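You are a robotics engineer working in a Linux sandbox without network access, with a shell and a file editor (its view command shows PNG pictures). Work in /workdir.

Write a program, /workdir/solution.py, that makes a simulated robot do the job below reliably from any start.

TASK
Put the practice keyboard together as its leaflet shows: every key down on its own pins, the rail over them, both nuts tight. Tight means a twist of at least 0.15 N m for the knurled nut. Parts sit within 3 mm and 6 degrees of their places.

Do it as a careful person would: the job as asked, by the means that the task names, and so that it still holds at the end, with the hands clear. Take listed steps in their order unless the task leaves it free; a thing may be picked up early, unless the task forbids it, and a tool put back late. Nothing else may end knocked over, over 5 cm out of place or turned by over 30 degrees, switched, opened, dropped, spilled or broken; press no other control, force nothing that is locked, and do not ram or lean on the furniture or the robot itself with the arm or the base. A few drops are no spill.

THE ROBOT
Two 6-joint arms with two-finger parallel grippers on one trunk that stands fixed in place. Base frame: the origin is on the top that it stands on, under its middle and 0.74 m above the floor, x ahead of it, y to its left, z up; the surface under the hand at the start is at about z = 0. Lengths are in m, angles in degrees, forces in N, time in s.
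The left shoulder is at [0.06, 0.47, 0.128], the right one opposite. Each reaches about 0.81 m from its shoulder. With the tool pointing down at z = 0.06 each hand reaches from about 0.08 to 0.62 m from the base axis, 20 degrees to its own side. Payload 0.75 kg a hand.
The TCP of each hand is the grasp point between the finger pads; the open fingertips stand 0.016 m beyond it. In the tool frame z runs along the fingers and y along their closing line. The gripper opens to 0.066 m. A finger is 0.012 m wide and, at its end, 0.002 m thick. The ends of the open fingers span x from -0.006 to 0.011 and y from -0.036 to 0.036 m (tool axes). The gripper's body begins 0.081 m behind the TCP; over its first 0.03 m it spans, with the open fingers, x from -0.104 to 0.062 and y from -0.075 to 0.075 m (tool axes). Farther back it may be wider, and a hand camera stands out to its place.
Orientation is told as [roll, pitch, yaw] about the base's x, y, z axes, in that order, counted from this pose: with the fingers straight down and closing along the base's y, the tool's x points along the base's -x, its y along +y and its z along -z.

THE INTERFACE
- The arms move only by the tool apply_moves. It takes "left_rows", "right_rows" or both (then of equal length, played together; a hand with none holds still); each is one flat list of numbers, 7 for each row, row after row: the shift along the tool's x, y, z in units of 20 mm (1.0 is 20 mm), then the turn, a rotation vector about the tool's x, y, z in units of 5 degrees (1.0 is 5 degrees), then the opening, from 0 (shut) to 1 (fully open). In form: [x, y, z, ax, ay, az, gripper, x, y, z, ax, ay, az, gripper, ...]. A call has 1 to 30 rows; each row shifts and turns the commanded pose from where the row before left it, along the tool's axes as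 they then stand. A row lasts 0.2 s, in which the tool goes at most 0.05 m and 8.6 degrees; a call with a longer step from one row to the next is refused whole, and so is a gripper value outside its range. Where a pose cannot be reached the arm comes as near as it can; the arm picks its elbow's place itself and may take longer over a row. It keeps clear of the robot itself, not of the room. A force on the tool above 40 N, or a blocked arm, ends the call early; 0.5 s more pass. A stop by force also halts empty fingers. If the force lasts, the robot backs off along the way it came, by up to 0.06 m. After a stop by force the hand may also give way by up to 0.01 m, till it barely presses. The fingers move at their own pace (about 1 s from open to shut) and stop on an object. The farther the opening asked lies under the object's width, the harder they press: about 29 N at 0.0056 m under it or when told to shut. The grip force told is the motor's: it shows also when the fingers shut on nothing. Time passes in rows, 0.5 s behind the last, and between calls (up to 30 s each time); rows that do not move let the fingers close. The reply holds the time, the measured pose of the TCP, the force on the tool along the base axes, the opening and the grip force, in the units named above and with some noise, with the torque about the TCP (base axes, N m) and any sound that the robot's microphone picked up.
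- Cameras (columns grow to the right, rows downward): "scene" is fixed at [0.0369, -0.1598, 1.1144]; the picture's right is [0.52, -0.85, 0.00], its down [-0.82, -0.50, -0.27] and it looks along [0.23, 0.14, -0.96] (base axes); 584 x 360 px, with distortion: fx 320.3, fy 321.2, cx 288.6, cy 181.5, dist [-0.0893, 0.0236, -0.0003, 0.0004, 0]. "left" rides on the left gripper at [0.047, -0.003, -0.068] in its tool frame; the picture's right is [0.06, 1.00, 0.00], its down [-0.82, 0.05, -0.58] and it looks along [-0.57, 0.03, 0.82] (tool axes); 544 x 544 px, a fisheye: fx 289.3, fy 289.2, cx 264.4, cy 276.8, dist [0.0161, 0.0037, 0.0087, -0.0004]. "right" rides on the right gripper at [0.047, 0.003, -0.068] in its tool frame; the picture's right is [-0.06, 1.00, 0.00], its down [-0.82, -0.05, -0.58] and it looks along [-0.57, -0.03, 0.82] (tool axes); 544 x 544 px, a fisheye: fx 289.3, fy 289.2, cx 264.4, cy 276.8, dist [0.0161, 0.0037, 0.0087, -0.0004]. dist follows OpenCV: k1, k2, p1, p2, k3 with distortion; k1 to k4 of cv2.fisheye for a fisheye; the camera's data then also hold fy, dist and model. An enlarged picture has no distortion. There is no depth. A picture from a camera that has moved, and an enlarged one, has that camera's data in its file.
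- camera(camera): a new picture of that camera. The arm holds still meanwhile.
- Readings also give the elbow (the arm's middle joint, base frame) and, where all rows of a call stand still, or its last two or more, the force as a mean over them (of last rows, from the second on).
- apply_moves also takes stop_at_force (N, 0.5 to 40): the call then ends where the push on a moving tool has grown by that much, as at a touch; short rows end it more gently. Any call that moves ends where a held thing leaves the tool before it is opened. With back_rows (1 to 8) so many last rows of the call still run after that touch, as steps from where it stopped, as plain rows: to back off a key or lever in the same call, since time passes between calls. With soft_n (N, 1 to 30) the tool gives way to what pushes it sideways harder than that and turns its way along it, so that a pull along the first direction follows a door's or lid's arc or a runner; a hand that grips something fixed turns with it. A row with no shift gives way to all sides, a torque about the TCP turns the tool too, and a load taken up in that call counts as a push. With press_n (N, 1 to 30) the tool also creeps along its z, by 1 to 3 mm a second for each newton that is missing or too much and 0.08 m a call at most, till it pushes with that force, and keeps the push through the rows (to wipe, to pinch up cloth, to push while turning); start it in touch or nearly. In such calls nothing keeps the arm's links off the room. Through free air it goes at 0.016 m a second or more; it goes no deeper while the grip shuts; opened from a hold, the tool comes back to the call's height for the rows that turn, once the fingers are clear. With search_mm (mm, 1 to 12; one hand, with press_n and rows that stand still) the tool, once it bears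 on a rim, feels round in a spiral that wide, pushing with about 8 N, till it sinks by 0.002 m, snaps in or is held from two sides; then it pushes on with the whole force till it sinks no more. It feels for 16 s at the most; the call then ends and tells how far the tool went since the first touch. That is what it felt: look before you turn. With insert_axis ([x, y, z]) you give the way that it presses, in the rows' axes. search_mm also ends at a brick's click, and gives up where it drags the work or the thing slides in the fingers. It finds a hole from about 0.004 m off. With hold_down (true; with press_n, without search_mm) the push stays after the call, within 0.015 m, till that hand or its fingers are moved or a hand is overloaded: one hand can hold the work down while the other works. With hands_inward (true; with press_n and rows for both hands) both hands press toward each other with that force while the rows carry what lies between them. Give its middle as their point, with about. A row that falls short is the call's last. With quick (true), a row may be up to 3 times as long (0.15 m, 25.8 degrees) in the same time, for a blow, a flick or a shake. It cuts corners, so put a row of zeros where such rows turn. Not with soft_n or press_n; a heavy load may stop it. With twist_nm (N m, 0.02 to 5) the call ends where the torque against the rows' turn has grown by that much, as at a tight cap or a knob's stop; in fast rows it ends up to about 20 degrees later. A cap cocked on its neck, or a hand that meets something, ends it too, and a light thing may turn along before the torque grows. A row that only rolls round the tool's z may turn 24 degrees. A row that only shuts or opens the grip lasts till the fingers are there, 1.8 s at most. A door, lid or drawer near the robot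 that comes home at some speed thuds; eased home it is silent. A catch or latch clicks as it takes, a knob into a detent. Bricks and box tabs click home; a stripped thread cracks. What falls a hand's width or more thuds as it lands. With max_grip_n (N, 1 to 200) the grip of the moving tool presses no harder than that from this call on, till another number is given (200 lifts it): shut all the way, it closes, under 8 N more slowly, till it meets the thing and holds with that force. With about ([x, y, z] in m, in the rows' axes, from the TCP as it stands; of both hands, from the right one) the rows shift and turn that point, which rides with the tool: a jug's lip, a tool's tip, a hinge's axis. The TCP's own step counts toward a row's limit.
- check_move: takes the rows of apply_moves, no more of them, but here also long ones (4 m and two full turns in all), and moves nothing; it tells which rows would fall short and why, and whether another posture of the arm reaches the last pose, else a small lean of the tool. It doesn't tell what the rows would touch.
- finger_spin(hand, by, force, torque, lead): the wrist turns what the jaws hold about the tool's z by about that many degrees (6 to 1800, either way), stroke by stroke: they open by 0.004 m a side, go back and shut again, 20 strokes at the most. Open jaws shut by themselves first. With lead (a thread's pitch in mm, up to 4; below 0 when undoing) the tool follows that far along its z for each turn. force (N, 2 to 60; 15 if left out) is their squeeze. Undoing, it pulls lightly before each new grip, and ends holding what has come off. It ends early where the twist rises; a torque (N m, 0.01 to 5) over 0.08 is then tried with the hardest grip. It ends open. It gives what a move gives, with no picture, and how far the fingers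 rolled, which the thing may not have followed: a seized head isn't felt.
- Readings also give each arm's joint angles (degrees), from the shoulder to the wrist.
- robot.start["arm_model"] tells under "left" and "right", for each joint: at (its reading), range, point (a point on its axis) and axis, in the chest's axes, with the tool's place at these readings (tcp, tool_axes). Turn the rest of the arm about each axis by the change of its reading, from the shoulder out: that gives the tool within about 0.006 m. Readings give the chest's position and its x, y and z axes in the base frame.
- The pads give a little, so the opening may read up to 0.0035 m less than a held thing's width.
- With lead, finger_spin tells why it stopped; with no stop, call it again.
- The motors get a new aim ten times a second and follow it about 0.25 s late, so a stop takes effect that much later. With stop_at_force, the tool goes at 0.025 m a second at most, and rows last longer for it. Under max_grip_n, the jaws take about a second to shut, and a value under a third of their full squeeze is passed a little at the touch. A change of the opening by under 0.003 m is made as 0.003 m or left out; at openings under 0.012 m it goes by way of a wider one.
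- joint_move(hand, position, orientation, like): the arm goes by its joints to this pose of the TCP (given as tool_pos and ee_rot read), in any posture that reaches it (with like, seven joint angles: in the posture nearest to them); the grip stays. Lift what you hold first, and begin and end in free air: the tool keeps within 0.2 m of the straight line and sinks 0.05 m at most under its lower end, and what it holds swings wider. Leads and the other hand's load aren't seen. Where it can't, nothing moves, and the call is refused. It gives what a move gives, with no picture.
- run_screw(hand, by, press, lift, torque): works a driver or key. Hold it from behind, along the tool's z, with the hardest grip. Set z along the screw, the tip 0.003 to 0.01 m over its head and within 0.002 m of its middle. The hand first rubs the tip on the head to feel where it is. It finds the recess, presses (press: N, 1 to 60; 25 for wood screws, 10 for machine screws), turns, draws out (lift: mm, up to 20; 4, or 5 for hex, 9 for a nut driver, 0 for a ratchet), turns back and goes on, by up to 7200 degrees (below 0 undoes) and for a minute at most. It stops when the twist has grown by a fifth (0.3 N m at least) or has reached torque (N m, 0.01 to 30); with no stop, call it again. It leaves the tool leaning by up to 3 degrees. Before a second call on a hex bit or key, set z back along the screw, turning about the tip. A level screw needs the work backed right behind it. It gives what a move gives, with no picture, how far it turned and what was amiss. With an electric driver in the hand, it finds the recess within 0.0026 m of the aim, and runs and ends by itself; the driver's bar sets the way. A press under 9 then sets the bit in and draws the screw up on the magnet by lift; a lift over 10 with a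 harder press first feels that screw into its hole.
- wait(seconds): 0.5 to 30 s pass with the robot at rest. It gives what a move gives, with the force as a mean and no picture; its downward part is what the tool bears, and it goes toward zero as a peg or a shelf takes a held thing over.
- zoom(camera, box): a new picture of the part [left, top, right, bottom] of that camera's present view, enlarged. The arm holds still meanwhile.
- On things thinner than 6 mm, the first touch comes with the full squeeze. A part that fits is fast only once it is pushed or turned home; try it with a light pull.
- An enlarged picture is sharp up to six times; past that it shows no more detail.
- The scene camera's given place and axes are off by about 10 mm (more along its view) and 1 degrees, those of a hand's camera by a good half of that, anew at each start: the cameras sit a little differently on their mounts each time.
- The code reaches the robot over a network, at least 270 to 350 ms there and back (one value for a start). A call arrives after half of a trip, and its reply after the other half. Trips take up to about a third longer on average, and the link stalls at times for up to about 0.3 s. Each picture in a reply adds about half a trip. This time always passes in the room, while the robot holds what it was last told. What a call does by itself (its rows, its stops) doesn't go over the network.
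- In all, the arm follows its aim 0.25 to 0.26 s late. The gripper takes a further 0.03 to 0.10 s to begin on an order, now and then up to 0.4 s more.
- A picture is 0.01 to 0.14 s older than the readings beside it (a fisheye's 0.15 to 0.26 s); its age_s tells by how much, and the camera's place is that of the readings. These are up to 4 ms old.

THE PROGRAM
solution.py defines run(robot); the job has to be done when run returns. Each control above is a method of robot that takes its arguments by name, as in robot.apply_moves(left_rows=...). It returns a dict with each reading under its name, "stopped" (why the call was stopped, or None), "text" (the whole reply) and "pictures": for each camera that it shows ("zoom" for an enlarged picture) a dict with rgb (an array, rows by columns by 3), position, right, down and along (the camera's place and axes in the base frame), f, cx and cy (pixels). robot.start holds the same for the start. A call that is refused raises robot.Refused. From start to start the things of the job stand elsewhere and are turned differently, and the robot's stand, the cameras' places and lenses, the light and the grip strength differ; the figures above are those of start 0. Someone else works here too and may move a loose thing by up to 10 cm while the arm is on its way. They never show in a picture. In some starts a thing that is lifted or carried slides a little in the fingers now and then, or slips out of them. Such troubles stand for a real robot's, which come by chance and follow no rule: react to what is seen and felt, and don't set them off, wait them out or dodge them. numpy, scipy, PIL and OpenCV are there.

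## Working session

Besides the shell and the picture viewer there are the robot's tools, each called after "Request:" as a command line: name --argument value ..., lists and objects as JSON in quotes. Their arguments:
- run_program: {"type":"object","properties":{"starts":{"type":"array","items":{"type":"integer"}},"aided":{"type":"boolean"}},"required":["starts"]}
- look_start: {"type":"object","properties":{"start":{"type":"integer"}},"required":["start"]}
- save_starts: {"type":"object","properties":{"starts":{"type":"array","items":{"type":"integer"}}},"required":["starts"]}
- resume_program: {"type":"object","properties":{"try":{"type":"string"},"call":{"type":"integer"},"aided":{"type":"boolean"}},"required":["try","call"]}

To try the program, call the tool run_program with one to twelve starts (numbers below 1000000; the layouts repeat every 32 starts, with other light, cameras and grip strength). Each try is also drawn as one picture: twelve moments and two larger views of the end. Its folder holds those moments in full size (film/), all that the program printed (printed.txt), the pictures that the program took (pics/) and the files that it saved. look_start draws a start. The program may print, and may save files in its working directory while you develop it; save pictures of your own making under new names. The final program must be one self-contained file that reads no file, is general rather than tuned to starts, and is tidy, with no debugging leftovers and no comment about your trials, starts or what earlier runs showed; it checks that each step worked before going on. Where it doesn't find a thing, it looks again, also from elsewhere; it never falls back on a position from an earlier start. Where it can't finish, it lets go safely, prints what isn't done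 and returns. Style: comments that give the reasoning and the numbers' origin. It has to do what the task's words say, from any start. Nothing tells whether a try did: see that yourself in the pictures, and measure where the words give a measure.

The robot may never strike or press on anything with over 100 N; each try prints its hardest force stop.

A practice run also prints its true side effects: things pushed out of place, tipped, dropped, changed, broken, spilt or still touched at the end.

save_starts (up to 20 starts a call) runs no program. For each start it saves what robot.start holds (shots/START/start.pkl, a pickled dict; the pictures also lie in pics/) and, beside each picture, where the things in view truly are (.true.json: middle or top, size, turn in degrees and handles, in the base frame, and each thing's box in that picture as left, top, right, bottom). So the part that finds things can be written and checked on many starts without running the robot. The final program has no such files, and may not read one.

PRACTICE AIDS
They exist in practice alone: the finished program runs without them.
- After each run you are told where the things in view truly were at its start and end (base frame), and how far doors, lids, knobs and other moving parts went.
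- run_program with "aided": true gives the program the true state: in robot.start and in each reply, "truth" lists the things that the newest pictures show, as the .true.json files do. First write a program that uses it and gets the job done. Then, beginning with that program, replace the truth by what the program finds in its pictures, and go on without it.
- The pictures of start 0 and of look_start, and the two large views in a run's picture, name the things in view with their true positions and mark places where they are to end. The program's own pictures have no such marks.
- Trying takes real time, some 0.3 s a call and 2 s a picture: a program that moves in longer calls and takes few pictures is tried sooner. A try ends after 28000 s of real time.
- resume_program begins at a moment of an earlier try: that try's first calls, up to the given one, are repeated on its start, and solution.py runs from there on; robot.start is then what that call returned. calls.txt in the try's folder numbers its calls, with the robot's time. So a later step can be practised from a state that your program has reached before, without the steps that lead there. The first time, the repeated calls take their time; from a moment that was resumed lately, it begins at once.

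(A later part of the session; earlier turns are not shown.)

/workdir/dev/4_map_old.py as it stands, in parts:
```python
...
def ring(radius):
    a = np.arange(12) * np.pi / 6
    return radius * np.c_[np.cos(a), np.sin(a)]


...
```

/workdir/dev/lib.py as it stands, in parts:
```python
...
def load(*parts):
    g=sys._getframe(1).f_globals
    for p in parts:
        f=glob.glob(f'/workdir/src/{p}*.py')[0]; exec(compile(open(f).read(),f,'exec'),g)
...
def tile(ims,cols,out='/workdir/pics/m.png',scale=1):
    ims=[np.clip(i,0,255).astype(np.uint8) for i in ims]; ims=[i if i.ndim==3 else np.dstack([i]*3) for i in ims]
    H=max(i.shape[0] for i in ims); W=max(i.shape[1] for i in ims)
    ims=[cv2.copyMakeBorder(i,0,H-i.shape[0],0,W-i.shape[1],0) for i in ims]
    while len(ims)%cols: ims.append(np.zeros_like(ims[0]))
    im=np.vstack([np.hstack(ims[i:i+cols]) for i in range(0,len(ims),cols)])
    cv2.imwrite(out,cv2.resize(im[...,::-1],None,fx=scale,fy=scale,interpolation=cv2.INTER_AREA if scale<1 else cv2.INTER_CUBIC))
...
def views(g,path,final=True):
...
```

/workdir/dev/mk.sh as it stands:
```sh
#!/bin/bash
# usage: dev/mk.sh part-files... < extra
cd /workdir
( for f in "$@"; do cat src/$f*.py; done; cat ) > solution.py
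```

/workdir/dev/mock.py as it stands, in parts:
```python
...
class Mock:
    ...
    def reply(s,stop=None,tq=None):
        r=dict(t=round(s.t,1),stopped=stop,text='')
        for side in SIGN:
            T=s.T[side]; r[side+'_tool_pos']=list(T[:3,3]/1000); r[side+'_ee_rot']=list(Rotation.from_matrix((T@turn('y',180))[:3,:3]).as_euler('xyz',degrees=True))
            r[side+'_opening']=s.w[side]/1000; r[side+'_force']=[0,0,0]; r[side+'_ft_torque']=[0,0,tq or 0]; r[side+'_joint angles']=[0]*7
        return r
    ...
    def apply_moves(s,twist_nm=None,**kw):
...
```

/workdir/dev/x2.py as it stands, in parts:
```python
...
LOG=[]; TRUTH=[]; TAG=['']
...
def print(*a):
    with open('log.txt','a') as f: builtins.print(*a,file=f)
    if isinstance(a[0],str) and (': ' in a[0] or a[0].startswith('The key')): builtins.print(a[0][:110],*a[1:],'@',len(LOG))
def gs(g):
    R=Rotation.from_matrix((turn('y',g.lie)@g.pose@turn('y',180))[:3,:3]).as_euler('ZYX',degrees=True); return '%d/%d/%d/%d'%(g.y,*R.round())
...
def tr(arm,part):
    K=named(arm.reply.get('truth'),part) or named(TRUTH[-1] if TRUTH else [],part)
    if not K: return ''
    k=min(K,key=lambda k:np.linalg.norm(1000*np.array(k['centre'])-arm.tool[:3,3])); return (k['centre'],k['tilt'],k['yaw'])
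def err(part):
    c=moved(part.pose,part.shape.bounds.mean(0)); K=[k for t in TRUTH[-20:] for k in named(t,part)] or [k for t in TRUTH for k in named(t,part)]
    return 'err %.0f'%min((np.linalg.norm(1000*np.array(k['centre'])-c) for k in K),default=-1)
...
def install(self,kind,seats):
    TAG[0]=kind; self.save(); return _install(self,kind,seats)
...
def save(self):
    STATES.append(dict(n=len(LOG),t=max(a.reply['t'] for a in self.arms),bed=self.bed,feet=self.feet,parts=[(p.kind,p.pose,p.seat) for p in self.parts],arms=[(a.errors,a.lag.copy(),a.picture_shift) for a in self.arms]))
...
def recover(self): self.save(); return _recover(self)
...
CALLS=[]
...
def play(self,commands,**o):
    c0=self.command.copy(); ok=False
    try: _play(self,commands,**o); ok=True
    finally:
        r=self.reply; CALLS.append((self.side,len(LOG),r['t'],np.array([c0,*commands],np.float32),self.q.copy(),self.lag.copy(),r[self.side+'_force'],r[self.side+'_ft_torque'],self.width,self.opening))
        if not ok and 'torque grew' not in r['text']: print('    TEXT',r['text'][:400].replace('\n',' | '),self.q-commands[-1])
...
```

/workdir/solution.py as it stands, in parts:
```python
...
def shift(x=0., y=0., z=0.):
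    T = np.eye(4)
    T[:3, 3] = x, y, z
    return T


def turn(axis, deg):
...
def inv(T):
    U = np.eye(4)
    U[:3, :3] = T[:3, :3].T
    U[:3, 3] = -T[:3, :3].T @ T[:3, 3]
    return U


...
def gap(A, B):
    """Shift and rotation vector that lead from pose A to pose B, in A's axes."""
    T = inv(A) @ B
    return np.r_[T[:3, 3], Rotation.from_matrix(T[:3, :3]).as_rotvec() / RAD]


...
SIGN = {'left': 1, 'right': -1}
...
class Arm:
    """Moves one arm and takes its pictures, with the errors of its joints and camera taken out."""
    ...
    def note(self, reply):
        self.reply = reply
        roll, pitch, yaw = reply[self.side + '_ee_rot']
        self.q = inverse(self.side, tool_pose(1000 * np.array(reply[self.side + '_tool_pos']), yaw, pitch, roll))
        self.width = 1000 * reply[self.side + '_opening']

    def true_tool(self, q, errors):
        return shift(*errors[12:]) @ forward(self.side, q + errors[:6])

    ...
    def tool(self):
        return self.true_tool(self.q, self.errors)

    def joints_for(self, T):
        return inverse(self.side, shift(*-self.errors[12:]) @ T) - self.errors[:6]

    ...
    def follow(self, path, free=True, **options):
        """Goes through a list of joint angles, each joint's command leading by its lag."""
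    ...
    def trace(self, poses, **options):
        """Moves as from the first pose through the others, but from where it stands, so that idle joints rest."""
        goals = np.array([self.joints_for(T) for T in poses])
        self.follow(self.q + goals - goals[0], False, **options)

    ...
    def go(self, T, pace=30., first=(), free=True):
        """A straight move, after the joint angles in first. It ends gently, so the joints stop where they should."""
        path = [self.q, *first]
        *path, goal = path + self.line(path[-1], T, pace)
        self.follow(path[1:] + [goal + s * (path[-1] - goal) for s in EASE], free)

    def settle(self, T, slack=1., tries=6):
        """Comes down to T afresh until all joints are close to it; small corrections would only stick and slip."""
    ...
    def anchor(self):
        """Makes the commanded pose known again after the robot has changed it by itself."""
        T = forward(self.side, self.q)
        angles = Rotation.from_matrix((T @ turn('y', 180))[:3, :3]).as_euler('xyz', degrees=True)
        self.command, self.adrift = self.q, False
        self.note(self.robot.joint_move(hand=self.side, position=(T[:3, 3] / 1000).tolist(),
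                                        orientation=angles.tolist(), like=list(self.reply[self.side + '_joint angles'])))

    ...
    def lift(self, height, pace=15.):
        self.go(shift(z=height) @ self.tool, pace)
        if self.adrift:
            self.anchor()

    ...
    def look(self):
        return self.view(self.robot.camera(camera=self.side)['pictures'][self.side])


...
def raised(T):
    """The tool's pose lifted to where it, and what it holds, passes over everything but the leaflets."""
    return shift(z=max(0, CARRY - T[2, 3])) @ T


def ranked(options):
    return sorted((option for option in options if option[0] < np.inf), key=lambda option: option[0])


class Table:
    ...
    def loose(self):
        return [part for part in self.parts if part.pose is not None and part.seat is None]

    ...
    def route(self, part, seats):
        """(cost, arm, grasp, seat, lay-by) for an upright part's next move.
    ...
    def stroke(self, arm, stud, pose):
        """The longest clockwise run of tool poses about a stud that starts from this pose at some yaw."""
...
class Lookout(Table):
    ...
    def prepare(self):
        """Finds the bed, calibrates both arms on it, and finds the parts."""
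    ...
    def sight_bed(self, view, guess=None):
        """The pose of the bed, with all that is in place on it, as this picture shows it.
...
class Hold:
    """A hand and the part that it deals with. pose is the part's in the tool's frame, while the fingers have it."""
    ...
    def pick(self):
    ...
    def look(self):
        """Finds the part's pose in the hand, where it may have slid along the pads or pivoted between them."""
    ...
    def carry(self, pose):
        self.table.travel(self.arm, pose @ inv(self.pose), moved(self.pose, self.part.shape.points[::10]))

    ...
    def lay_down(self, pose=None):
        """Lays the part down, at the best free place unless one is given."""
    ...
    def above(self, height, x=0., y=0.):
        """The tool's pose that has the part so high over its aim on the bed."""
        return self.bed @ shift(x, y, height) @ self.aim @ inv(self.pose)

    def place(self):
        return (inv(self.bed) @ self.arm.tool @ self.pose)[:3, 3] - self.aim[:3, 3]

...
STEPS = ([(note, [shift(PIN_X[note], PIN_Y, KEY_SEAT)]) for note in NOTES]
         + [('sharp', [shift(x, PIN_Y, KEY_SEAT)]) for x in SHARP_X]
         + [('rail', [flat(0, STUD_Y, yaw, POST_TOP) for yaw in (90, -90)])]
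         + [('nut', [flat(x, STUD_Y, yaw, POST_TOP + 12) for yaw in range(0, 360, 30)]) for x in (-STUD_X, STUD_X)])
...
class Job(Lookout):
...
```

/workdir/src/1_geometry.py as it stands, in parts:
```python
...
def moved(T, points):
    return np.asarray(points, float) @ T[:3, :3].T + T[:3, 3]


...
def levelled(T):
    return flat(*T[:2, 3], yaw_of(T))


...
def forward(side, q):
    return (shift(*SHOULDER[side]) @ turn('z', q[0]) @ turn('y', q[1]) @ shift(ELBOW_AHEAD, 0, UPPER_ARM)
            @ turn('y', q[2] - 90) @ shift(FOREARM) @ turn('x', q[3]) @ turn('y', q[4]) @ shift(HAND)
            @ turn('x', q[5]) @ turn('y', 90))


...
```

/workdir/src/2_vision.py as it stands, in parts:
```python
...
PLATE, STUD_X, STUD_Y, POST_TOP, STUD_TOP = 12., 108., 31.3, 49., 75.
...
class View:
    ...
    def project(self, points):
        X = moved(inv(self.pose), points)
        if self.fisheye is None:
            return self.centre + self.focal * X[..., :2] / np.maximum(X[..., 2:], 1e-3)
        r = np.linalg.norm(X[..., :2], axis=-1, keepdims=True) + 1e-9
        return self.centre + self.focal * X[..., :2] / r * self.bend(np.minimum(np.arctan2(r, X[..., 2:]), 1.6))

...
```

```bash
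cd /workdir; cat dev/show.py; sed -n 1,200p dev/lib.py | grep -E "^def |^class "; python3 dev/show.py runs/024_start144 2 1 133 134 2>&1 | tail -3
```

```text
import sys; sys.path.insert(0,'dev')
from lib import *
load(1,2,3,4,5,6,7)
run=glob.glob(f'runs/{sys.argv[1]}')[0]; cols=int(sys.argv[2]); sc=float(sys.argv[3])
A,V=views(globals(),run,final=False); ims=[]
for n in map(int,sys.argv[4:]):
    v=V[n]; im=cv2.resize(v.rgb,None,fx=sc,fy=sc,interpolation=cv2.INTER_CUBIC).clip(0,255).astype(np.uint8)
    F=[(BED if k=='bed' else SHAPES[k],T) for k,T in v.log['fits']]
    for i,(sh,T) in enumerate(F):
        e=find_edges(v,sh,T,[f for f in F if f[0] is not sh],1.2)
        if e is None: continue
        P,u,nn,s,off,score=e; w=(score*np.exp(-0.5*(off/np.hypot(0.24*s,0.6)[:,None])**2)).sum(1)
        for p,k in zip(u,w): cv2.circle(im,tuple(map(int,(p+0.5)*sc)),1,(0,255,255) if k>0.3 else (255,0,255),-1)
    cv2.putText(im,f'{n} {v.tag} {v.arm.side}',(3,16),0,0.6,(255,255,0),2); ims.append(im)
tile(ims,cols)
def load(*parts):
def tile(ims,cols,out='/workdir/pics/m.png',scale=1):
class Fake:
def overlay(g,view,shape,T,others=(),scale=1.5,reach=1.2):
def views(g,path,final=True):
def refine(g,make,p0,step,cases,spread=(2,3,3,2,1,1),rounds=3):
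def true_pose(g,k):
def drops(g):
    run=glob.glob(f'runs/{sys.argv[1]}')[0]; cols=int(sys.argv[2]); sc=float(sys.argv[3])
        ~~~~~~~~~~~~~~~~~~~~~~~~~~~~~~~~^^^
IndexError: list index out of range
```

```bash
cd /workdir; python3 dev/show.py 024_start144 2 1 133 134 && cp pics/m.png pics/m1.png; python3 dev/show.py 024_start158 3 1 156 157 158
```

```text
(no output)
```

View /workdir/pics/m1.png

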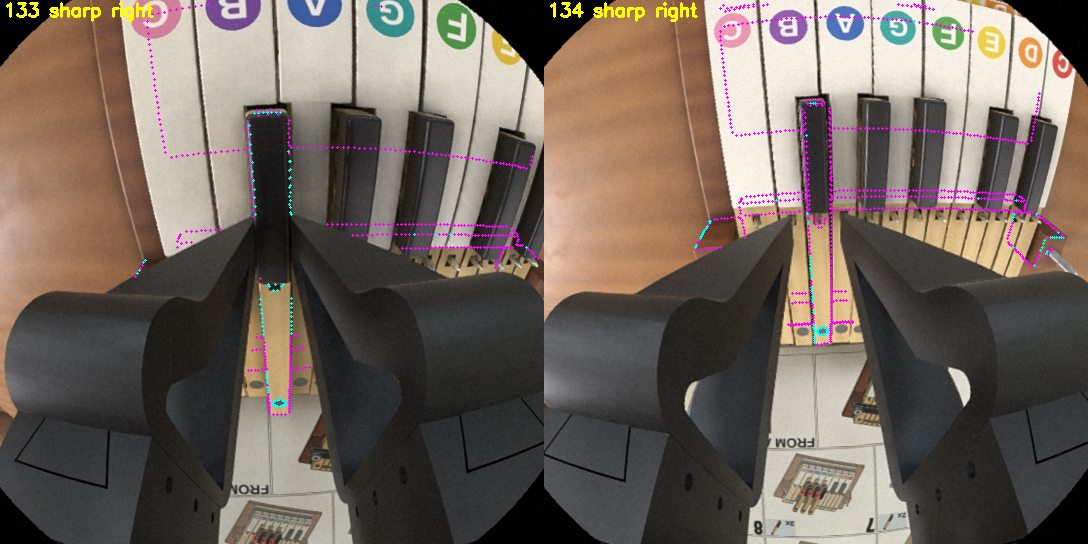

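View /workdir/pics/m.png

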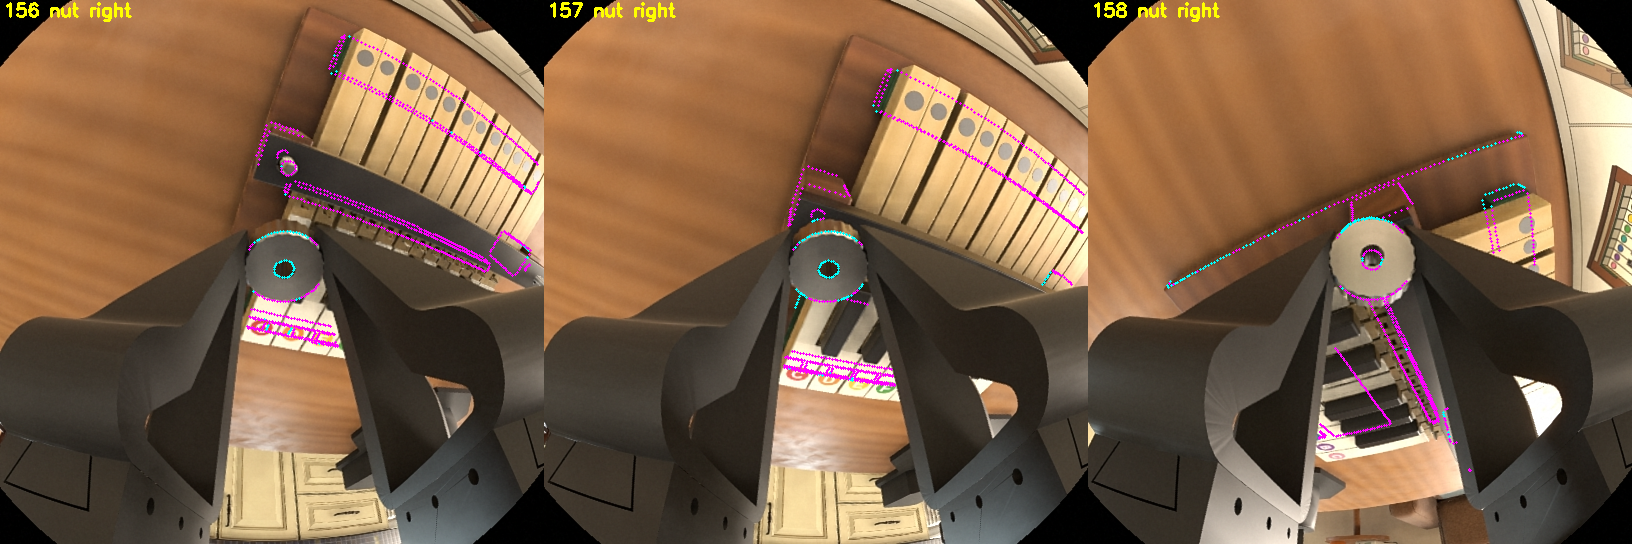

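```bash
cd /workdir; cat > dev/n1.py <<'E'
import sys; sys.path.insert(0,'dev')
from lib import *
load(1,2,3,4,5,6,7)
np.set_printoptions(precision=1,suppress=True,linewidth=200)
run=glob.glob(f'runs/{sys.argv[1]}')[0]; C=pickle.load(open(run+'/calls.pkl','rb')); lo,hi=int(sys.argv[2]),int(sys.argv[3])
for side,n,t,cmd,q,lag,F,M,w,o in C:
    if lo<=n<=hi:
        A=forward(side,cmd[-1].astype(float)); B=forward(side,q)
        print(n,t,len(cmd)-1,'at',moved(B,[0,0,12]),'cmd-at',moved(A,[0,0,12])-moved(B,[0,0,12]),'dq',cmd[-1]-q,'F',F,'w%.1f'%w)
print(q)
E
python3 dev/n1.py 024_start158 157 158; grep -n -E "settled|pushed|^  held|^nut" runs/024_start139/log.txt | tail -14 | cut -c1-70
```

```text
157 1191.6 6 at [ 368.5 -122.4   88.8] cmd-at [-3.6 -0.3  4.8] dq [ 0.  -0.8  0.3  0.7  0.5 -0.4] F [0.3, 1.6, 2.8] w22.1
158 1194.7 6 at [ 368.5 -122.3   87. ] cmd-at [-2.  -1.3  6.6] dq [-0.1 -1.1  0.4  0.3  0.3 -0.5] F [1.5, 1.1, 1.1] w22.1
158 1196.8 6 at [ 369.3 -123.3   88. ] cmd-at [-3.   0.   5.7] dq [ 0.2 -1.1  0.6  0.3 -0.1 -0.4] F [-0.3, 0.2, 1.0] w22.1
158 1199.0 6 at [ 369.4 -121.3   89.8] cmd-at [-3.2 -1.9  3.5] dq [-0.  -1.2  1.2  0.4 -0.4 -0.3] F [0.5, 1.5, 1.3] w22.1
158 1201.1 6 at [ 369.2 -121.6   88. ] cmd-at [-3.5 -1.9  3.9] dq [ 0.  -1.2  1.1  0.3 -0.2 -0.5] F [1.1, 0.9, 2.2] w22.1
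158 1203.2 6 at [ 367.9 -122.3   84.8] cmd-at [-2.6 -1.4  6.4] dq [-0.1 -1.2  0.6  0.5  0.2 -0.5] F [1.8, 2.9, 1.9] w22.1
158 1205.3 6 at [ 368.6 -121.7   87.8] cmd-at [-3.4 -1.8  4.1] dq [ 0.  -1.2  1.1  0.3 -0.4 -0.4] F [0.3, 1.0, 2.0] w22.1
158 1207.6 7 at [ 371.8 -120.2   80.8] cmd-at [-8.  -2.3 -4.6] dq [ 0.3 -0.5  1.7  0.6 -0.3 -0.5] F [2.1, 0.0, 12.0] w22.1
158 1218.7 46 at [ 361.6 -111.8   71.3] cmd-at [  2.1 -10.8   4.9] dq [-1.1 -1.2  1.   0.1  0.8  0.7] F [0.5, 4.5, -1.0] w22.1
[ 49.8  33.2  63.8  13.5 121.   84.6]
285:  held 159 0.61 3 [ 0.67 -0.05 -0.65 -0.   -0.44  0.  ]
287:  settled [ 0.9   0.44 19.96] ([0.196, -0.197, 0.088], 0, 148.0)
288:  pushed [ 3.22  3.   10.05]
289:  held 160 0.84 3 [ 1.92  0.15  3.39 -0.12 -0.53  0.  ]
326:nut right 0/-120/20/0 (array([  92.04, -215.69]), -27) t 1487.1
331:  held 174 0.14 7 [ 0.25 -0.    0.51 -0.07  0.13  0.  ]
332:  held 175 0.19 7 [ 0.09  0.14  0.47 -0.26  0.19 -0.  ]
333:nut right 0/0/0/0 goal t 1568.7
338:  held 178 0.79 3 [ 0.07 -0.14  0.11  0.08  0.    0.  ]
339:  held 179 0.86 1 [ 0.81 -0.15 -0.29 -0.19 -1.24 -0.  ]
341:  held 180 0.93 1 [ 0.2   0.1  -0.35 -0.05 -0.51  0.  ]
343:  settled [-0.39  0.02 17.65] ([0.194, -0.198, 0.068], 0, -14.0)
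344:  pushed [-0.35  0.45  7.47]
345:  held 181 0.87 1 [ 0.02  0.08  0.51 -0.15 -0.38 -0.  ]
```

```bash
cd /workdir; cat > dev/x5.py <<'E'
def builtin(h,press,mm):
    arm=h.arm; axis=(arm.tool[:3,:3].T@[0,0,-1.]).tolist()
    r=arm.robot.apply_moves(**{arm.side+'_rows':[0,0,0,0,0,0,0]*3},press_n=press,search_mm=mm,insert_axis=axis)
    arm.note(r); arm.command,arm.adrift=arm.q,True
    print('    R',[l for l in r['text'].split('\n') if not l.startswith(('left_','right_','chest','t:'))],r['stopped'])
def trial(job,h,seat,method,rng):
    arm=h.arm; entry=14; t0=arm.reply['t']
    arm.go(h.above(entry+7),15); h.bed=job.sight_bed(h.look(),h.bed)
    d=rng.normal(0,0.8,2)
    arm.settle(h.above(entry+6,*d),2,3); p0=h.place(); t0=arm.reply['t']
    if method in 'AB':
        arm.go(h.above(entry+1,*d),4,free=False); builtin(h,{'A':4,'B':8}[method],4)
    else:
        deep={'C':3,'D':5}[method]
        arm.go(h.above(entry-deep,*d),4,free=False)
        for c in range(6):
            z=h.place()[2]; print('    c',c,h.place(),arm.reply[arm.side+'_force'])
            angles=2*np.pi*(c+np.arange(1,13)/12); pts=d+(1+0.6*angles/2/np.pi)[:,None]*np.c_[np.cos(angles),np.sin(angles)]
            if z<8.5: break
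            arm.follow([arm.joints_for(h.above(max(min(z,entry)-deep,4),*p)) for p in pts],free=False)
    p1=h.place(); t1=arm.reply['t']; F=arm.reply[arm.side+'_force']
    h.bed=job.sight_bed(h.look(),h.bed); off=gap(h.bed@h.aim,h.part.pose)
    print('TRIAL',method,arm.side,p0,p1,'off',off[:5],'F',F,'dt %.0f'%(t1-t0),'piv %.0f'%gap(h.grasp.pose,inv(h.pose))[4],tr(arm,h.part))
    arm.trace([arm.tool,arm.tool@turn('z',-20),arm.tool@turn('z',-40)])
    arm.lift(22,5); arm.trace([arm.tool,arm.tool@turn('z',20),arm.tool@turn('z',40)])
def run(robot):
    job=Job(robot); rng=np.random.default_rng(int(abs(robot.start['left_tool_pos'][1])*1e5))
    try:
        job.prepare(); job.save(); job.install(*STEPS[13])
        for kind,seats in STEPS[14:]:
            for k in range(3):
                parts=[p for p in job.loose() if p.kind=='nut']; parts=[p for p in parts if err(p) in ('err 0','err 1','err 2','err 3','err 4','err 5','err 6')] or parts
                _,arm,g,seat,lay,part=ranked((*job.route(p,seats),p) for p in parts)[0]
                h=job.hold=Hold(job,arm,part,g); h.pick()
                if seat is not None: break
                h.lay_down(lay)
            stud=moved(job.bed,seat[:3,3]); seat=inv(job.bed)@shift(*stud)@job.stroke(arm,stud,g.pose)[10]@inv(g.pose)
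            h.bed,h.aim=job.bed,seat; h.carry(raised(h.above(0))@h.pose); h.bed=job.sight_bed(h.look())
            print('NUT',arm.side,gs(g),len(LOG))
            try:
                for m in rng.permutation(list('ABCDABCD')):
                    trial(job,h,seat,m,rng)
                    if abs(gap(h.grasp.pose,inv(h.pose))[4])>12: break
                h.lay_down(); job.hold=None
            except Trouble as e: print('trouble',e); job.recover()
    except Exception: builtins.print(traceback.format_exc()[-400:])
    finally: pickle.dump(LOG[:150],open('log.pkl','wb')); pickle.dump(CALLS,open('calls.pkl','wb')); pickle.dump(STATES,open('states.pkl','wb'))
E
cat dev/x2.py dev/x5.py | dev/mk.sh 1 2 3 4 5 6 7 8; python3 -c "import ast;ast.parse(open('solution.py').read())"
```

```text
(no output)
```

Request:
run_program --starts '[131,140]' --aided true

```text
start 131: the program ran to its end; ended at 770 s after 261 calls; force stops 0; side effects: none; picture: runs/025_start131/film.png
truly, at the start (base frame, m): key bed middle [0.325, -0.03, 0.038], turned -91.0 degrees; red dot key middle [0.303, -0.285, 0.009], turned -86.0 degrees; sharp key middle [0.345, 0.192, 0.014], turned -90.0 degrees; orange dot key middle [0.314, 0.428, 0.009], turned -79.0 degrees; sharp key middle [0.345, -0.242, 0.014], turned -90.0 degrees; yellow dot key middle [0.286, 0.287, 0.009], turned -90.0 degrees; green dot key middle [0.335, -0.44, 0.009], turned -85.0 degrees; sharp key middle [0.36, -0.489, 0.014], turned -91.0 degrees; teal dot key middle [0.341, 0.15, 0.009], turned -94.0 degrees; sharp key middle [0.311, 0.346, 0.014], turned -84.0 degrees; blue dot key middle [0.328, -0.19, 0.009], turned -88.0 degrees; sharp key middle [0.378, -0.341, 0.014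], turned 86.0 degrees; purple dot key middle [0.308, -0.383, 0.009], turned -93.0 degrees; pink dot key middle [0.321, 0.231, 0.009], turned -92.0 degrees; key stop rail middle [0.502, 0.352, 0.006], turned -80.0 degrees; knurled nut middle [0.589, -0.284, 0.007], turned 59.0 degrees
truly, at the end (base frame, m): 
rail: it does not show in its place @ 43

start 140: the program ran to its end; ended at 756 s after 286 calls; force stops 0; side effects: none; picture: runs/025_start140/film.png
truly, at the start (base frame, m): key bed middle [0.32, -0.121, 0.038], turned -83.0 degrees; red dot key middle [0.328, -0.391, 0.009], turned -94.0 degrees; sharp key middle [0.327, 0.089, 0.014], turned -90.0 degrees; orange dot key middle [0.329, 0.285, 0.009], turned -87.0 degrees; sharp key middle [0.345, -0.342, 0.014], turned -90.0 degrees; yellow dot key middle [0.322, 0.186, 0.009], turned -83.0 degrees; green dot key middle [0.261, -0.539, 0.009], turned -79.0 degrees; sharp key middle [0.351, -0.603, 0.014], turned -95.0 degrees; teal dot key middle [0.321, 0.053, 0.009], turned -91.0 degrees; sharp key middle [0.345, 0.238, 0.014], turned -90.0 degrees; blue dot key middle [0.25, -0.302, 0.009], turned -87.0 degrees; sharp key middle [0.345, -0.436, 0.014], turned -90.0 degrees; purple dot key middle [0.327, -0.476, 0.009], turned -89.0 degrees; pink dot key middle [0.32, 0.126, 0.009], turned -91.0 degrees; key stop rail middle [0.465, 0.182, 0.006], turned -92.0 degrees; knurled nut middle [0.435, -0.294, 0.007], turned 43.0 degrees
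truly, at the end (base frame, m): key bed middle [0.309, -0.129, 0.038], turned -84.0 degrees; red dot key middle [0.328, -0.391, 0.009], turned -94.0 degrees; sharp key middle [0.327, 0.089, 0.014], turned -90.0 degrees; orange dot key middle [0.329, 0.285, 0.009], turned -87.0 degrees; sharp key middle [0.345, -0.342, 0.014], turned -90.0 degrees; yellow dot key middle [0.322, 0.186, 0.009], turned -83.0 degrees; green dot key middle [0.261, -0.539, 0.009], turned -79.0 degrees; sharp key middle [0.351, -0.603, 0.014], turned -95.0 degrees; teal dot key middle [0.321, 0.053, 0.009], turned -91.0 degrees; sharp key middle [0.345, 0.238, 0.014], turned -90.0 degrees; blue dot key middle [0.25, -0.302, 0.009], turned -87.0 degrees; sharp key middle [0.345, -0.436, 0.014], turned -90.0 degrees; purple dot key middle [0.327, -0.476, 0.009], turned -89.0 degrees; pink dot key middle [0.32, 0.126, 0.009], turned -91.0 degrees; key stop rail middle [0.34, -0.125, 0.055], turned 96.0 degrees; knurled nut middle [0.352, -0.232, 0.074], turned 77.0 degrees
```

```bash
cd /workdir; for s in 131 140; do echo == $s; grep -E "^(NUT|TRIAL|trouble|rail|    R|    TEXT|  SEATED)" runs/025_start$s/log.txt | sed 's/  */ /g' | cut -c1-260; done
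```

```text
== 131
rail left 0/90/-20/0 goal t 222.4
 SEATED 42 0.28 [0.55 0.21 0.85 0.46 0.06 0.33] ([0.356, -0.03, 0.055], 0, -91.0)
rail: it does not show in its place
NUT left 0/0/0/0 54
 R ["left joints allow a turn about the tool's z of: [260.0, -80.0]", 'the left tool went since the first touch: [-0.0132, -0.0031, -0.0143]', 'stopped in row 3 (left hand): it sank and bears again, or is held from two sides; the commanded pose is now the meas
TRIAL A left [-0.48 0.96 19.38] [ 4.4 -14.54 -1.75] off [-15.17 5.18 -0.15 -1.27 -0.19] F [-2.2, 2.1, -0.5] dt 18 piv 1 ([0.342, 0.072, 0.068], 2, 105.0)
TRIAL C left [ 0.29 -3.79 13.57] [ 4.12 -1.96 13. ] off [-3.84 -2.3 13.26 -0.21 -0.95] F [-6.8, 8.0, 9.9] dt 22 piv 2 ([0.355, 0.073, 0.082], 2, 106.0)
 R ["left joints allow a turn about the tool's z of: [260.0, -80.0]", 'the left tool went since the first touch: [-0.0047, 0.006, -0.0022]'] None
TRIAL B left [-0.77 0.18 14.77] [-5.61 -3.92 2.88] off [ 1.13 -0.91 4.1 -0.8 -0.31] F [-12.9, 14.5, 12.3] dt 20 piv 3 ([0.354, 0.083, 0.074], 0, 105.0)
 R ["left joints allow a turn about the tool's z of: [260.0, -80.0]", 'the left tool went since the first touch: [0.0016, -0.0009, -0.0078]', 'stopped in row 3 (left hand): it sank and bears again, or is held from two sides; the commanded pose is now the measu
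TRIAL A left [-0.3 -0.95 17.69] [2. 0.68 6.26] off [ 0.5 -1.67 5.1 -1.53 0.34] F [-2.3, 2.1, -3.0] dt 7 piv 3 ([0.359, 0.081, 0.074], 0, 73.0)
 TEXT t: 567.9 | left_tool_pos: [0.3528, 0.0747, 0.1036] | left_ee_rot: [0.0, 4.5, 77.9] | left_force: [0.5, 0.5, -0.4] | left_ft_torque: [-0.04, -0.07, 0.03] | left_opening: 0.0 | left_grasp_force: 21.5 | left_joint angles: [52.1, 26.9, 0.0, 75.7, 3.6, 74.4, 
trouble stopped in row 4 (left hand): the held thing left the tool; the commanded pose is now the measured one
NUT right 0/180/0/0 69
 R ["right joints allow a turn about the tool's z of: [260.0, -90.0]", 'the right tool went since the first touch: [-0.0003, 0.0013, -0.0083]', 'stopped in row 3 (right hand): it sank and bears again, or is held from two sides; the commanded pose is now the me
TRIAL B right [ 0.47 -0.06 19.7 ] [-1.11 0.05 4.31] off [-0.74 1.26 4.53 -0.22 0.53] F [-2.8, -3.5, -2.6] dt 8 piv 2 
 TEXT t: 694.5 | left_tool_pos: [0.277, 0.4692, 0.1997] | left_ee_rot: [-0.4, -1.0, -1.5] | left_force: [0.6, 0.2, -0.2] | left_ft_torque: [-0.01, -0.03, -0.01] | left_opening: 0.0661 | left_grasp_force: 0.0 | left_joint angles: [-0.2, -27.4, 0.0, 121.7, 0.5, 
trouble stopped in row 3 (right hand): the held thing left the tool; the commanded pose is now the measured one
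== 140
rail left 0/90/0/0 (array([139.63, 57.01]), -15) t 219.7
rail right 0/90/0/0 goal t 160.4
 SEATED 46 0.66 [-1.35 -0.35 0.38 -0.78 -0.09 -0.05] ([0.35, -0.117, 0.055], 0, 97.0)
NUT right 0/60/0/0 51
TRIAL C right [ 0.23 1.07 18.06] [ 0.5 -2.32 12.28] off [ 0.57 6.47 12.05 0.09 -0.4 ] F [-3.8, -5.2, 3.4] dt 22 piv 1 ([0.331, -0.009, 0.082], 1, 129.0)
 R ["right joints allow a turn about the tool's z of: [260.0, -90.0]", 'the right tool went since the first touch: [0.0017, -0.0017, -0.0004]'] None
TRIAL A right [ 1.75 1.26 17.99] [ 2.57 2.36 11.94] off [-0.57 1.39 11.6 -0.06 -1.7 ] F [-4.9, -10.5, 7.2] dt 20 piv 2 ([0.336, -0.011, 0.082], 2, 127.0)
TRIAL D right [ 1.31 -3.71 13.81] [ 0.11 -4.25 11.2 ] off [ 0.45 8.36 11.55 -0.29 -0.78] F [-2.7, -5.0, 6.1] dt 22 piv 2 ([0.329, -0.01, 0.082], 2, 127.0)
TRIAL C right [ 1.63 -2.49 15.89] [1.57 1.95 8.32] off [ 0.11 0.87 8.04 -0.06 -0.32] F [1.2, 4.0, 1.7] dt 12 piv 2 ([0.335, -0.011, 0.078], 2, 127.0)
 R ["right joints allow a turn about the tool's z of: [260.0, -90.0]", 'the right tool went since the first touch: [-0.0009, 0.0066, -0.0053]', 'stopped in row 3 (right hand): it sank and bears again, or is held from two sides; the commanded pose is now the me
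TRIAL B right [-0.77 -0.69 17.73] [-9.94 0.6 6.71] off [11.84 5.64 6.02 -1.63 -1.37] F [0.6, 0.0, 0.4] dt 15 piv 1 ([0.331, 0.0, 0.077], 6, 126.0)
 R ["right joints allow a turn about the tool's z of: [260.0, -80.0]", 'the right tool went since the first touch: [0.0008, -0.0063, 0.0002]'] None
TRIAL A right [-1.19 -0.61 21.13] [ 5.11 0.02 10.79] off [-4.44 3.33 10.66 -0.12 0.22] F [-2.4, -3.8, 0.4] dt 20 piv -0 ([0.333, -0.016, 0.082], 4, 126.0)
 R ["right joints allow a turn about the tool's z of: [260.0, -80.0]", 'the right tool went since the first touch: [0.0006, -0.0018, -0.0082]', 'stopped in row 3 (right hand): it sank and bears again, or is held from two sides; the commanded pose is now the me
TRIAL B right [-1.05 -0.11 19.33] [0.62 2.13 2.37] off [ 0.77 0.53 3.48 0.14 -1.23] F [1.4, 1.9, 3.7] dt 10 piv 1 ([0.334, -0.011, 0.074], 0, 126.0)
TRIAL D right [ 1.33 1.25 14.32] [0.91 1.47 8.37] off [ 0.6 2.42 7.93 -0.16 -0.44] F [-1.5, -3.7, 5.4] dt 9 piv 1 ([0.319, -0.009, 0.078], 0, 94.0)
NUT right 0/0/0/0 72
TRIAL D right [ 0.54 -0.92 19.73] [1.56 1.17 5.01] off [ 2.52 -0.75 5.02 -0.54 -0.48] F [-1.4, 1.1, 1.8] dt 12 piv 2 ([0.362, -0.228, 0.074], 0, 136.0)
TRIAL C right [ 0.63 0.1 20.69] [1.01 0.75 5.92] off [ 2.57 -0.67 5.59 -0.47 -0.45] F [-3.4, -2.4, 1.7] dt 12 piv 2 ([0.359, -0.23, 0.074], 0, 100.0)
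 TEXT t: 684.1 | left_tool_pos: [0.2774, 0.474, 0.197] | left_ee_rot: [0.1, 0.9, 1.0] | left_force: [1.0, 0.3, -1.4] | left_ft_torque: [-0.03, 0.01, 0.02] | left_opening: 0.032 | left_grasp_force: 0.1 | left_joint angles: [-1.0, -26.0, 0.0, 121.2, -0.1, 85.7, 
trouble stopped in row 3 (right hand): the held thing left the tool; the commanded pose is now the measured one
```

```bash
cd /workdir; head -5 runs/024_start139/calls.txt; cat > dev/resume.py <<'E'
# python3 dev/resume.py RUN STEP  -> dev/xr.py (state at the start of that step), prints the call
import sys,pickle,glob,re,base64,numpy as np
run=glob.glob(f'/workdir/runs/{sys.argv[1]}')[0]; k=int(sys.argv[2])
S=[s for s in pickle.load(open(run+'/states.pkl','rb')) if sum(p[2] is not None for p in s['parts'])==k][0]
calls=[(int(m[1]),float(m[2])) for l in open(run+'/calls.txt') if (m:=re.match(r'\s*(\d+)\D+([\d.]+)',l))]
L=open(run+'/calls.txt').read().split('\n')
n=max(c for c,t in calls if t<=S['t']+0.06); print(run,'step',k,'t',S['t'],'call',n)
L=lambda a: None if a is None else np.round(a,5).tolist()
st=dict(bed=L(S['bed']),feet=np.round(S['feet'],1).tolist(),parts=[(a,L(b),L(c)) for a,b,c in S['parts']],arms=[tuple(map(L,a)) for a in S['arms']])
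open('/workdir/dev/xr.py','w').write(f'''
STATE={st!r}; STEPS0=STEPS; STEPS_DONE={k}
_ainit=Arm.__init__
def ainit(self,robot,side):
    r=robot.wait(seconds=0.5); r['pictures']={{s:dict(position=[0,0,0]) for s in SIGN}}; robot.start.update(r); _ainit(self,robot,side)
Arm.__init__=ainit
def prepare(self):
    A=lambda a: None if a is None else np.array(a)
    self.bed,self.feet=A(STATE['bed']),A(STATE['feet']).reshape(-1,2)
    for p,(_,b,c) in zip(self.parts,STATE['parts']): p.pose,p.seat=A(b),A(c)
    for arm,a in zip(self.arms,STATE['arms']): arm.errors,arm.lag,arm.picture_shift=map(A,a); arm.opening=max(arm.width,20); arm.anchor()
Job.prepare=prepare
_inst=Job.install; COUNT=[0]
def install2(self,kind,seats):
    COUNT[0]+=1
    if COUNT[0]>STEPS_DONE: _inst(self,kind,seats)
Job.install=install2
''')
E
python3 dev/resume.py 024_start158 14
cat > dev/x5.py <<'E'
def shoulder(arm,dz,n=3):
    d=np.array([0,1.,0,0,0,0]); k=(arm.true_tool(arm.q+0.1*d,arm.errors)-arm.tool)[2,3]/0.1
    arm.follow([arm.q+d*dz/k*s for s in np.arange(1,n+1)/n],False)
def run(robot):
    job=Job(robot); rng=np.random.default_rng(1)
    try:
        job.prepare(); job.save()
        for kind,seats in STEPS[14:15]:
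            for k in range(3):
                parts=[p for p in job.loose() if p.kind=='nut']
                _,arm,g,seat,lay,part=ranked((*job.route(p,seats),p) for p in parts)[0]
                h=job.hold=Hold(job,arm,part,g); h.pick()
                if seat is not None: break
                h.lay_down(lay)
        for kind,seats in STEPS[14:]:
            stud=moved(job.bed,seats[0][:3,3]); seat=inv(job.bed)@shift(*stud)@job.stroke(arm,stud,g.pose)[10]@inv(g.pose)
            h.bed,h.aim=job.bed,seat; h.carry(raised(h.above(0))@h.pose); h.bed=job.sight_bed(h.look())
            print('NUT',arm.side,gs(g),len(LOG),arm.q)
            for j in (4,3,0,2):
                out=[]
                for s in [1]*12+[-1]*22+[1]*10:
                    q0=arm.q; arm.play([arm.command+np.eye(6)[j]*s*(0.04 if j==0 else 0.1)]); out.append((arm.q-q0)[j])
                print('STEP',j,np.round(np.array(out)*100).astype(int).tolist())
                if kind and seats is STEPS[15][1]: break
            arm.go(h.above(21),15); h.bed=job.sight_bed(h.look(),h.bed)
            for i in range(36):
                d=rng.normal(0,0.5,2); arm.settle(h.above(21,*d),1,1); p0=h.place()
                if i%12==0: 
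                    h.bed=job.sight_bed(h.look(),h.bed); print('LOOK',h.place()-p0); p0=h.place()
                q0=arm.q; shoulder(arm,9-p0[2],4); p1=h.place()
                print('PECK',p0,p1,arm.reply[arm.side+'_force'],arm.q-q0)
                shoulder(arm,12,2)
            arm.lift(40)
    except Exception: builtins.print(traceback.format_exc()[-400:])
    finally: pickle.dump(LOG[:150],open('log.pkl','wb')); pickle.dump(CALLS,open('calls.pkl','wb')); pickle.dump(STATES,open('states.pkl','wb'))
E
cat dev/x2.py dev/xr.py dev/x5.py | dev/mk.sh 1 2 3 4 5 6 7 8; python3 -c "import ast;ast.parse(open('solution.py').read())"
```

```text
1 3.3 s apply_moves
2 6.8 s apply_moves
3 7.2 s camera
4 10.0 s apply_moves
5 10.4 s camera
/workdir/runs/024_start158 step 14 t 1141.5 call 495
```

Request:
resume_program --try "024_start158" --call 495 --aided true

```text
start 158: the program ran to its end; ended at 1814 s after 467 calls; force stops 0; side effects: pk nut1 is still touched; picture: runs/026_start158/film.png
truly, at the start (base frame, m): key bed middle [0.335, -0.224, 0.038], turned -89.0 degrees; red dot key middle [0.338, -0.479, 0.009], turned -91.0 degrees; sharp key middle [0.345, -0.008, 0.014], turned -90.0 degrees; orange dot key middle [0.451, 0.22, 0.009], turned -96.0 degrees; sharp key middle [0.323, -0.439, 0.014], turned -89.0 degrees; yellow dot key middle [0.31, 0.076, 0.009], turned -91.0 degrees; green dot key middle [0.249, -0.628, 0.009], turned -88.0 degrees; sharp key middle [0.319, -0.692, 0.014], turned 91.0 degrees; teal dot key middle [0.3, -0.05, 0.009], turned -94.0 degrees; sharp key middle [0.307, 0.149, 0.014], turned -93.0 degrees; blue dot key middle [0.29, -0.389, 0.009], turned -82.0 degrees; sharp key middle [0.346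, -0.538, 0.014], turned -88.0 degrees; purple dot key middle [0.248, -0.579, 0.009], turned -90.0 degrees; pink dot key middle [0.305, 0.03, 0.009], turned -88.0 degrees; key stop rail middle [0.587, 0.077, 0.006], turned -166.0 degrees; knurled nut middle [0.542, -0.578, 0.007], turned 76.0 degrees
truly, at the end (base frame, m): key bed middle [0.335, -0.224, 0.038], turned -89.0 degrees; red dot key middle [0.337, -0.142, 0.033], turned -90.0 degrees; sharp key middle [0.365, -0.247, 0.038], turned -90.0 degrees; orange dot key middle [0.338, -0.166, 0.033], turned -90.0 degrees; sharp key middle [0.364, -0.179, 0.038], turned -89.0 degrees; yellow dot key middle [0.339, -0.189, 0.033], turned -89.0 degrees; green dot key middle [0.339, -0.213, 0.033], turned -89.0 degrees; sharp key middle [0.364, -0.22, 0.038], turned -89.0 degrees; teal dot key middle [0.34, -0.236, 0.033], turned -89.0 degrees; sharp key middle [0.365, -0.273, 0.038], turned -88.0 degrees; blue dot key middle [0.339, -0.259, 0.033], turned -89.0 degrees; sharp key middle [0.363, -0.151, 0.038], turned -89.0 degrees; purple dot key middle [0.34, -0.283, 0.033], turned -89.0 degrees; pink dot key middle [0.34, -0.306, 0.033], turned -89.0 degrees; key stop rail middle [0.365, -0.224, 0.055], turned -89.0 degrees; knurled nut middle [0.542, -0.578, 0.007], turned 76.0 degrees
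```

```bash
cd /workdir; grep -E "^(NUT|STEP|LOOK|trouble|    TEXT)" runs/026_start158/log.txt | sed 's/  */ /g; s/, /,/g' | cut -c1-200; python3 - <<'E'
import re,numpy as np
np.set_printoptions(precision=1,suppress=True,linewidth=200)
R=np.array([[float(x) for x in re.findall(r'-?\d+\.?\d*(?:e-?\d+)?',l)] for l in open('runs/026_start158/log.txt') if l.startswith('PECK')])
for B in (R[:36],R[36:]):
    print('drift mean',(B[:,3:5]-B[:,:2]).mean(0),'sd',(B[:,3:5]-B[:,:2]).std(0),'dq sd',B[:,9:].std(0), 'z0',B[:,2].mean(),B[:,2].std())
    for r in B[np.argsort(B[:,5])]: print('%.1f,%.1f>%.1f,%.1f z%.1f F%.0f'%(*r[[0,1,3,4,5,8]],),end=' | ')
    print()
E
```

```text
NUT right 0/-150/0/0 4 [ 48.31 23.73 76.69 1.23 82.2 -85.51]
STEP 4 [-6,3,2,66,4,3,1,-2,-2,58,-10,1,15,3,3,-16,-7,0,1,-39,-21,-3,0,-22,1,-24,-3,-15,-1,-11,1,-13,2,-72,7,-1,14,-5,11,74,3,-13,13,-2]
STEP 3 [0,0,22,10,0,0,22,-1,1,0,29,0,22,-1,-2,0,0,-49,0,0,0,0,-20,-31,0,0,0,0,-52,-10,0,0,0,-49,0,19,10,0,0,22,0,0,0,29]
STEP 0 [1,0,0,1,1,8,2,2,0,1,8,1,1,0,1,-1,1,-1,0,-1,0,0,-6,-1,0,-1,0,-6,-11,-3,-2,-2,0,-3,-2,0,0,-1,0,-1,0,0,0,1]
STEP 2 [0,0,4,3,22,35,3,5,11,11,-6,2,1,1,1,-2,0,-7,-44,1,-1,-2,10,-32,-7,7,-21,7,-7,-20,-6,-19,-2,7,-11,-4,18,0,-5,0,15,2,0,34]
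LOOK [-0.48 -0.41 -0.18]
LOOK [0.29 0.18 0.69]
LOOK [-0.25 -0.21 0.11]
NUT right 0/-150/0/0 9 [ 24.24 -0.66 109.61 -1.87 71.82 -87.65]
STEP 4 [-3,-10,-1,4,13,0,2,28,13,2,-1,0,0,4,0,2,4,-8,-9,-9,3,-8,-33,0,-11,-26,0,2,2,-21,2,-22,-31,-13,-2,0,-2,0,30,0,0,0,52,2]
LOOK [-0.19 -0.61 0.07]
LOOK [0.07 0.03 0.85]
LOOK [-3.45 -1.4 1.85]
drift mean [ 0.8 -0.2] sd [0.6 0.7] dq sd [0.1 0.3 0.1 0.1 0.2 0.1] z0 20.978333333333335 0.7698899632775812
-1.4,-0.1>0.1,-1.5 z7.0 F2 | -1.3,-0.3>0.4,-1.4 z8.1 F1 | 0.1,0.7>0.6,-1.6 z8.6 F1 | -0.6,-0.1>0.4,-1.7 z8.6 F1 | 0.2,-2.0>0.2,-1.9 z9.4 F2 | -0.5,-1.6>0.7,-1.6 z9.5 F1 | 0.5,0.0>0.5,-1.2 z9.7 F1 | 0.9,-0.8>0.7,-1.1 z10.6 F4 | 1.0,-0.6>0.8,-0.9 z13.2 F6 | -0.1,0.8>1.1,-0.2 z13.2 F10 | 1.4,0.1>1.5,0.0 z13.3 F11 | 0.6,-0.4>1.4,-0.6 z13.3 F8 | 2.3,-1.0>2.3,-1.2 z13.4 F7 | -0.1,-0.6>1.1,-0.7 z13.4 F5 | 1.4,0.7>2.0,0.2 z13.4 F9 | 1.0,-0.7>1.2,-0.9 z13.4 F9 | 1.1,0.0>1.3,-0.4 z13.4 F9 | 1.1,-0.2>1.7,0.1 z13.4 F7 | -0.6,-0.1>0.5,0.2 z13.4 F9 | 0.0,0.5>0.7,0.0 z13.4 F9 | 1.2,-0.8>2.5,-0.1 z13.6 F8 | 1.1,1.0>2.3,0.4 z13.7 F8 | 0.6,-0.7>2.1,-0.3 z13.7 F7 | 0.5,0.0>2.2,0.5 z13.7 F9 | 0.1,-0.4>0.5,0.5 z13.7 F7 | 1.9,0.5>1.7,0.7 z13.8 F6 | 0.8,0.4>2.2,0.6 z13.8 F9 | 0.7,0.2>2.0,0.6 z13.8 F10 | 1.6,0.7>2.0,0.4 z13.8 F7 | -0.5,-0.2>0.8,0.8 z13.8 F8 | 1.2,0.3>1.6,0.1 z13.9 F6 | -1.3,-0.1>1.1,0.5 z13.9 F10 | 0.4,0.7>1.4,0.2 z14.0 F9 | 0.3,1.3>1.6,1.4 z14.0 F7 | 1.7,0.2>2.3,-0.6 z14.1 F7 | 1.2,-0.3>1.6,-0.1 z14.1 F8 | 
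drift mean [ 1.  -0.7] sd [0.5 0.6] dq sd [0.1 0.2 0.1 0.2 0.2 0.2] z0 21.12055555555556 0.784275831737096
-0.1,0.4>-0.0,-1.3 z9.4 F2 | -0.9,0.3>0.1,-1.2 z9.8 F2 | -1.1,-1.0>-0.5,-1.6 z10.1 F2 | -0.3,-0.3>-0.0,-1.5 z11.5 F2 | 0.2,-0.0>2.5,-0.9 z11.6 F8 | 0.2,0.8>1.2,-0.7 z12.3 F12 | 0.0,0.1>1.7,-1.3 z12.4 F12 | 1.6,-2.5>2.4,-3.6 z12.5 F8 | -0.6,-1.0>-0.8,-1.4 z12.6 F9 | 1.2,0.9>1.8,-0.4 z12.7 F12 | 0.5,1.3>1.0,0.1 z12.8 F13 | 0.5,1.0>1.2,-0.2 z12.8 F11 | 1.3,0.0>2.1,-1.5 z12.8 F12 | 0.4,-0.3>1.4,-0.6 z12.8 F13 | 0.4,-1.0>0.8,-0.1 z12.9 F12 | 0.7,-1.2>1.8,-1.6 z12.9 F11 | 0.5,0.3>2.3,-0.4 z12.9 F13 | 0.6,-0.3>1.3,-1.7 z13.0 F12 | -0.5,-1.1>1.2,-1.5 z13.0 F11 | 0.7,-1.8>1.6,-1.9 z13.1 F10 | 0.2,-0.1>1.9,-0.3 z13.1 F11 | 0.9,0.3>1.7,-1.1 z13.1 F10 | 0.2,0.3>1.4,-0.1 z13.1 F14 | 0.1,-0.6>0.6,-1.5 z13.2 F12 | 0.7,-0.8>2.2,-1.5 z13.2 F13 | 0.3,0.1>1.0,-0.3 z13.2 F13 | -1.5,-0.7>0.2,-1.1 z13.3 F12 | -0.5,-0.5>0.4,-1.7 z13.3 F13 | 0.5,0.5>1.1,0.3 z13.4 F12 | -0.2,0.0>0.8,-0.7 z13.4 F14 | -0.1,0.1>1.3,-1.0 z13.5 F14 | -0.2,-0.0>0.8,-0.3 z13.5 F13 | -2.5,-1.9>-1.1,-1.0 z13.6 F13 | -0.6,-0.5>0.7,-0.7 z13.6 F12 | -1.5,-2.4>-1.0,-3.3 z13.9 F10 | 0.1,-1.0>1.3,-1.2 z14.3 F13 | 
```

```bash
cd /workdir; cat > dev/n2.py <<'E'
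import sys; sys.path.insert(0,'dev')
from lib import *
load(1,2,3,4,5,6,7)
run=glob.glob(f'runs/{sys.argv[1]}')[0]; A,V=views(globals(),run,final=False); ims=[]; sc=4
for n in map(int,sys.argv[2:]):
    v=V[n]; F=dict(v.log['fits']); 
    if 'bed' not in F: continue
    B,N=F['bed'],F['nut']; x=min((-108,108),key=lambda x:np.linalg.norm(moved(B,[x,STUD_Y,75])-N[:3,3]))
    c=(v.project(moved(B,[x,STUD_Y,68]))+v.project(moved(N,[0,0,14])))/2; x0,y0=(c-[60,85]).astype(int)
    im=cv2.resize(v.rgb[y0:y0+170,x0:x0+120],None,fx=sc,fy=sc,interpolation=cv2.INTER_CUBIC).clip(0,255).astype(np.uint8)
    a=np.linspace(0,2*np.pi,24); ring=np.c_[np.cos(a),np.sin(a),0*a]
    P=[moved(B,3*ring+(x,STUD_Y,75)),moved(B,3.85*ring+(x,STUD_Y,61)),moved(N,12.5*ring+(0,0,14)),moved(N,3*ring+(0,0,14)),moved(N,12.5*ring[:12]+(0,0,4))]
    P+=[moved(B,[(xx,STUD_Y+s*11,61) for xx in np.arange(-120,121,3) for s in(-1,1)])]
    for p in v.project(np.vstack(P)): cv2.circle(im,tuple(map(int,(p-[x0,y0]+0.5)*sc)),1,(0,255,255),-1)
    cv2.putText(im,str(n),(3,16),0,0.6,(255,255,0),2); ims.append(im); print(n,gap(v.tool,N)[:3].round(2),gap(levelled(B),B).round(2))
tile(ims,4)
E
python3 dev/n2.py 026_start158 3 4 8 9
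```

```text
3 [-0.66 -0.1  21.28] [ 0.    0.   -0.81 -0.35  0.02  0.  ]
4 [-1.   -0.06 21.65] [ 0.    0.   -0.95 -0.39  0.04  0.  ]
8 [-1.03 -0.07 20.66] [ 0.    0.   -1.12 -0.35 -0.13 -0.  ]
9 [-1.26 -0.   20.79] [ 0.    0.   -0.94 -0.41 -0.07 -0.  ]
```

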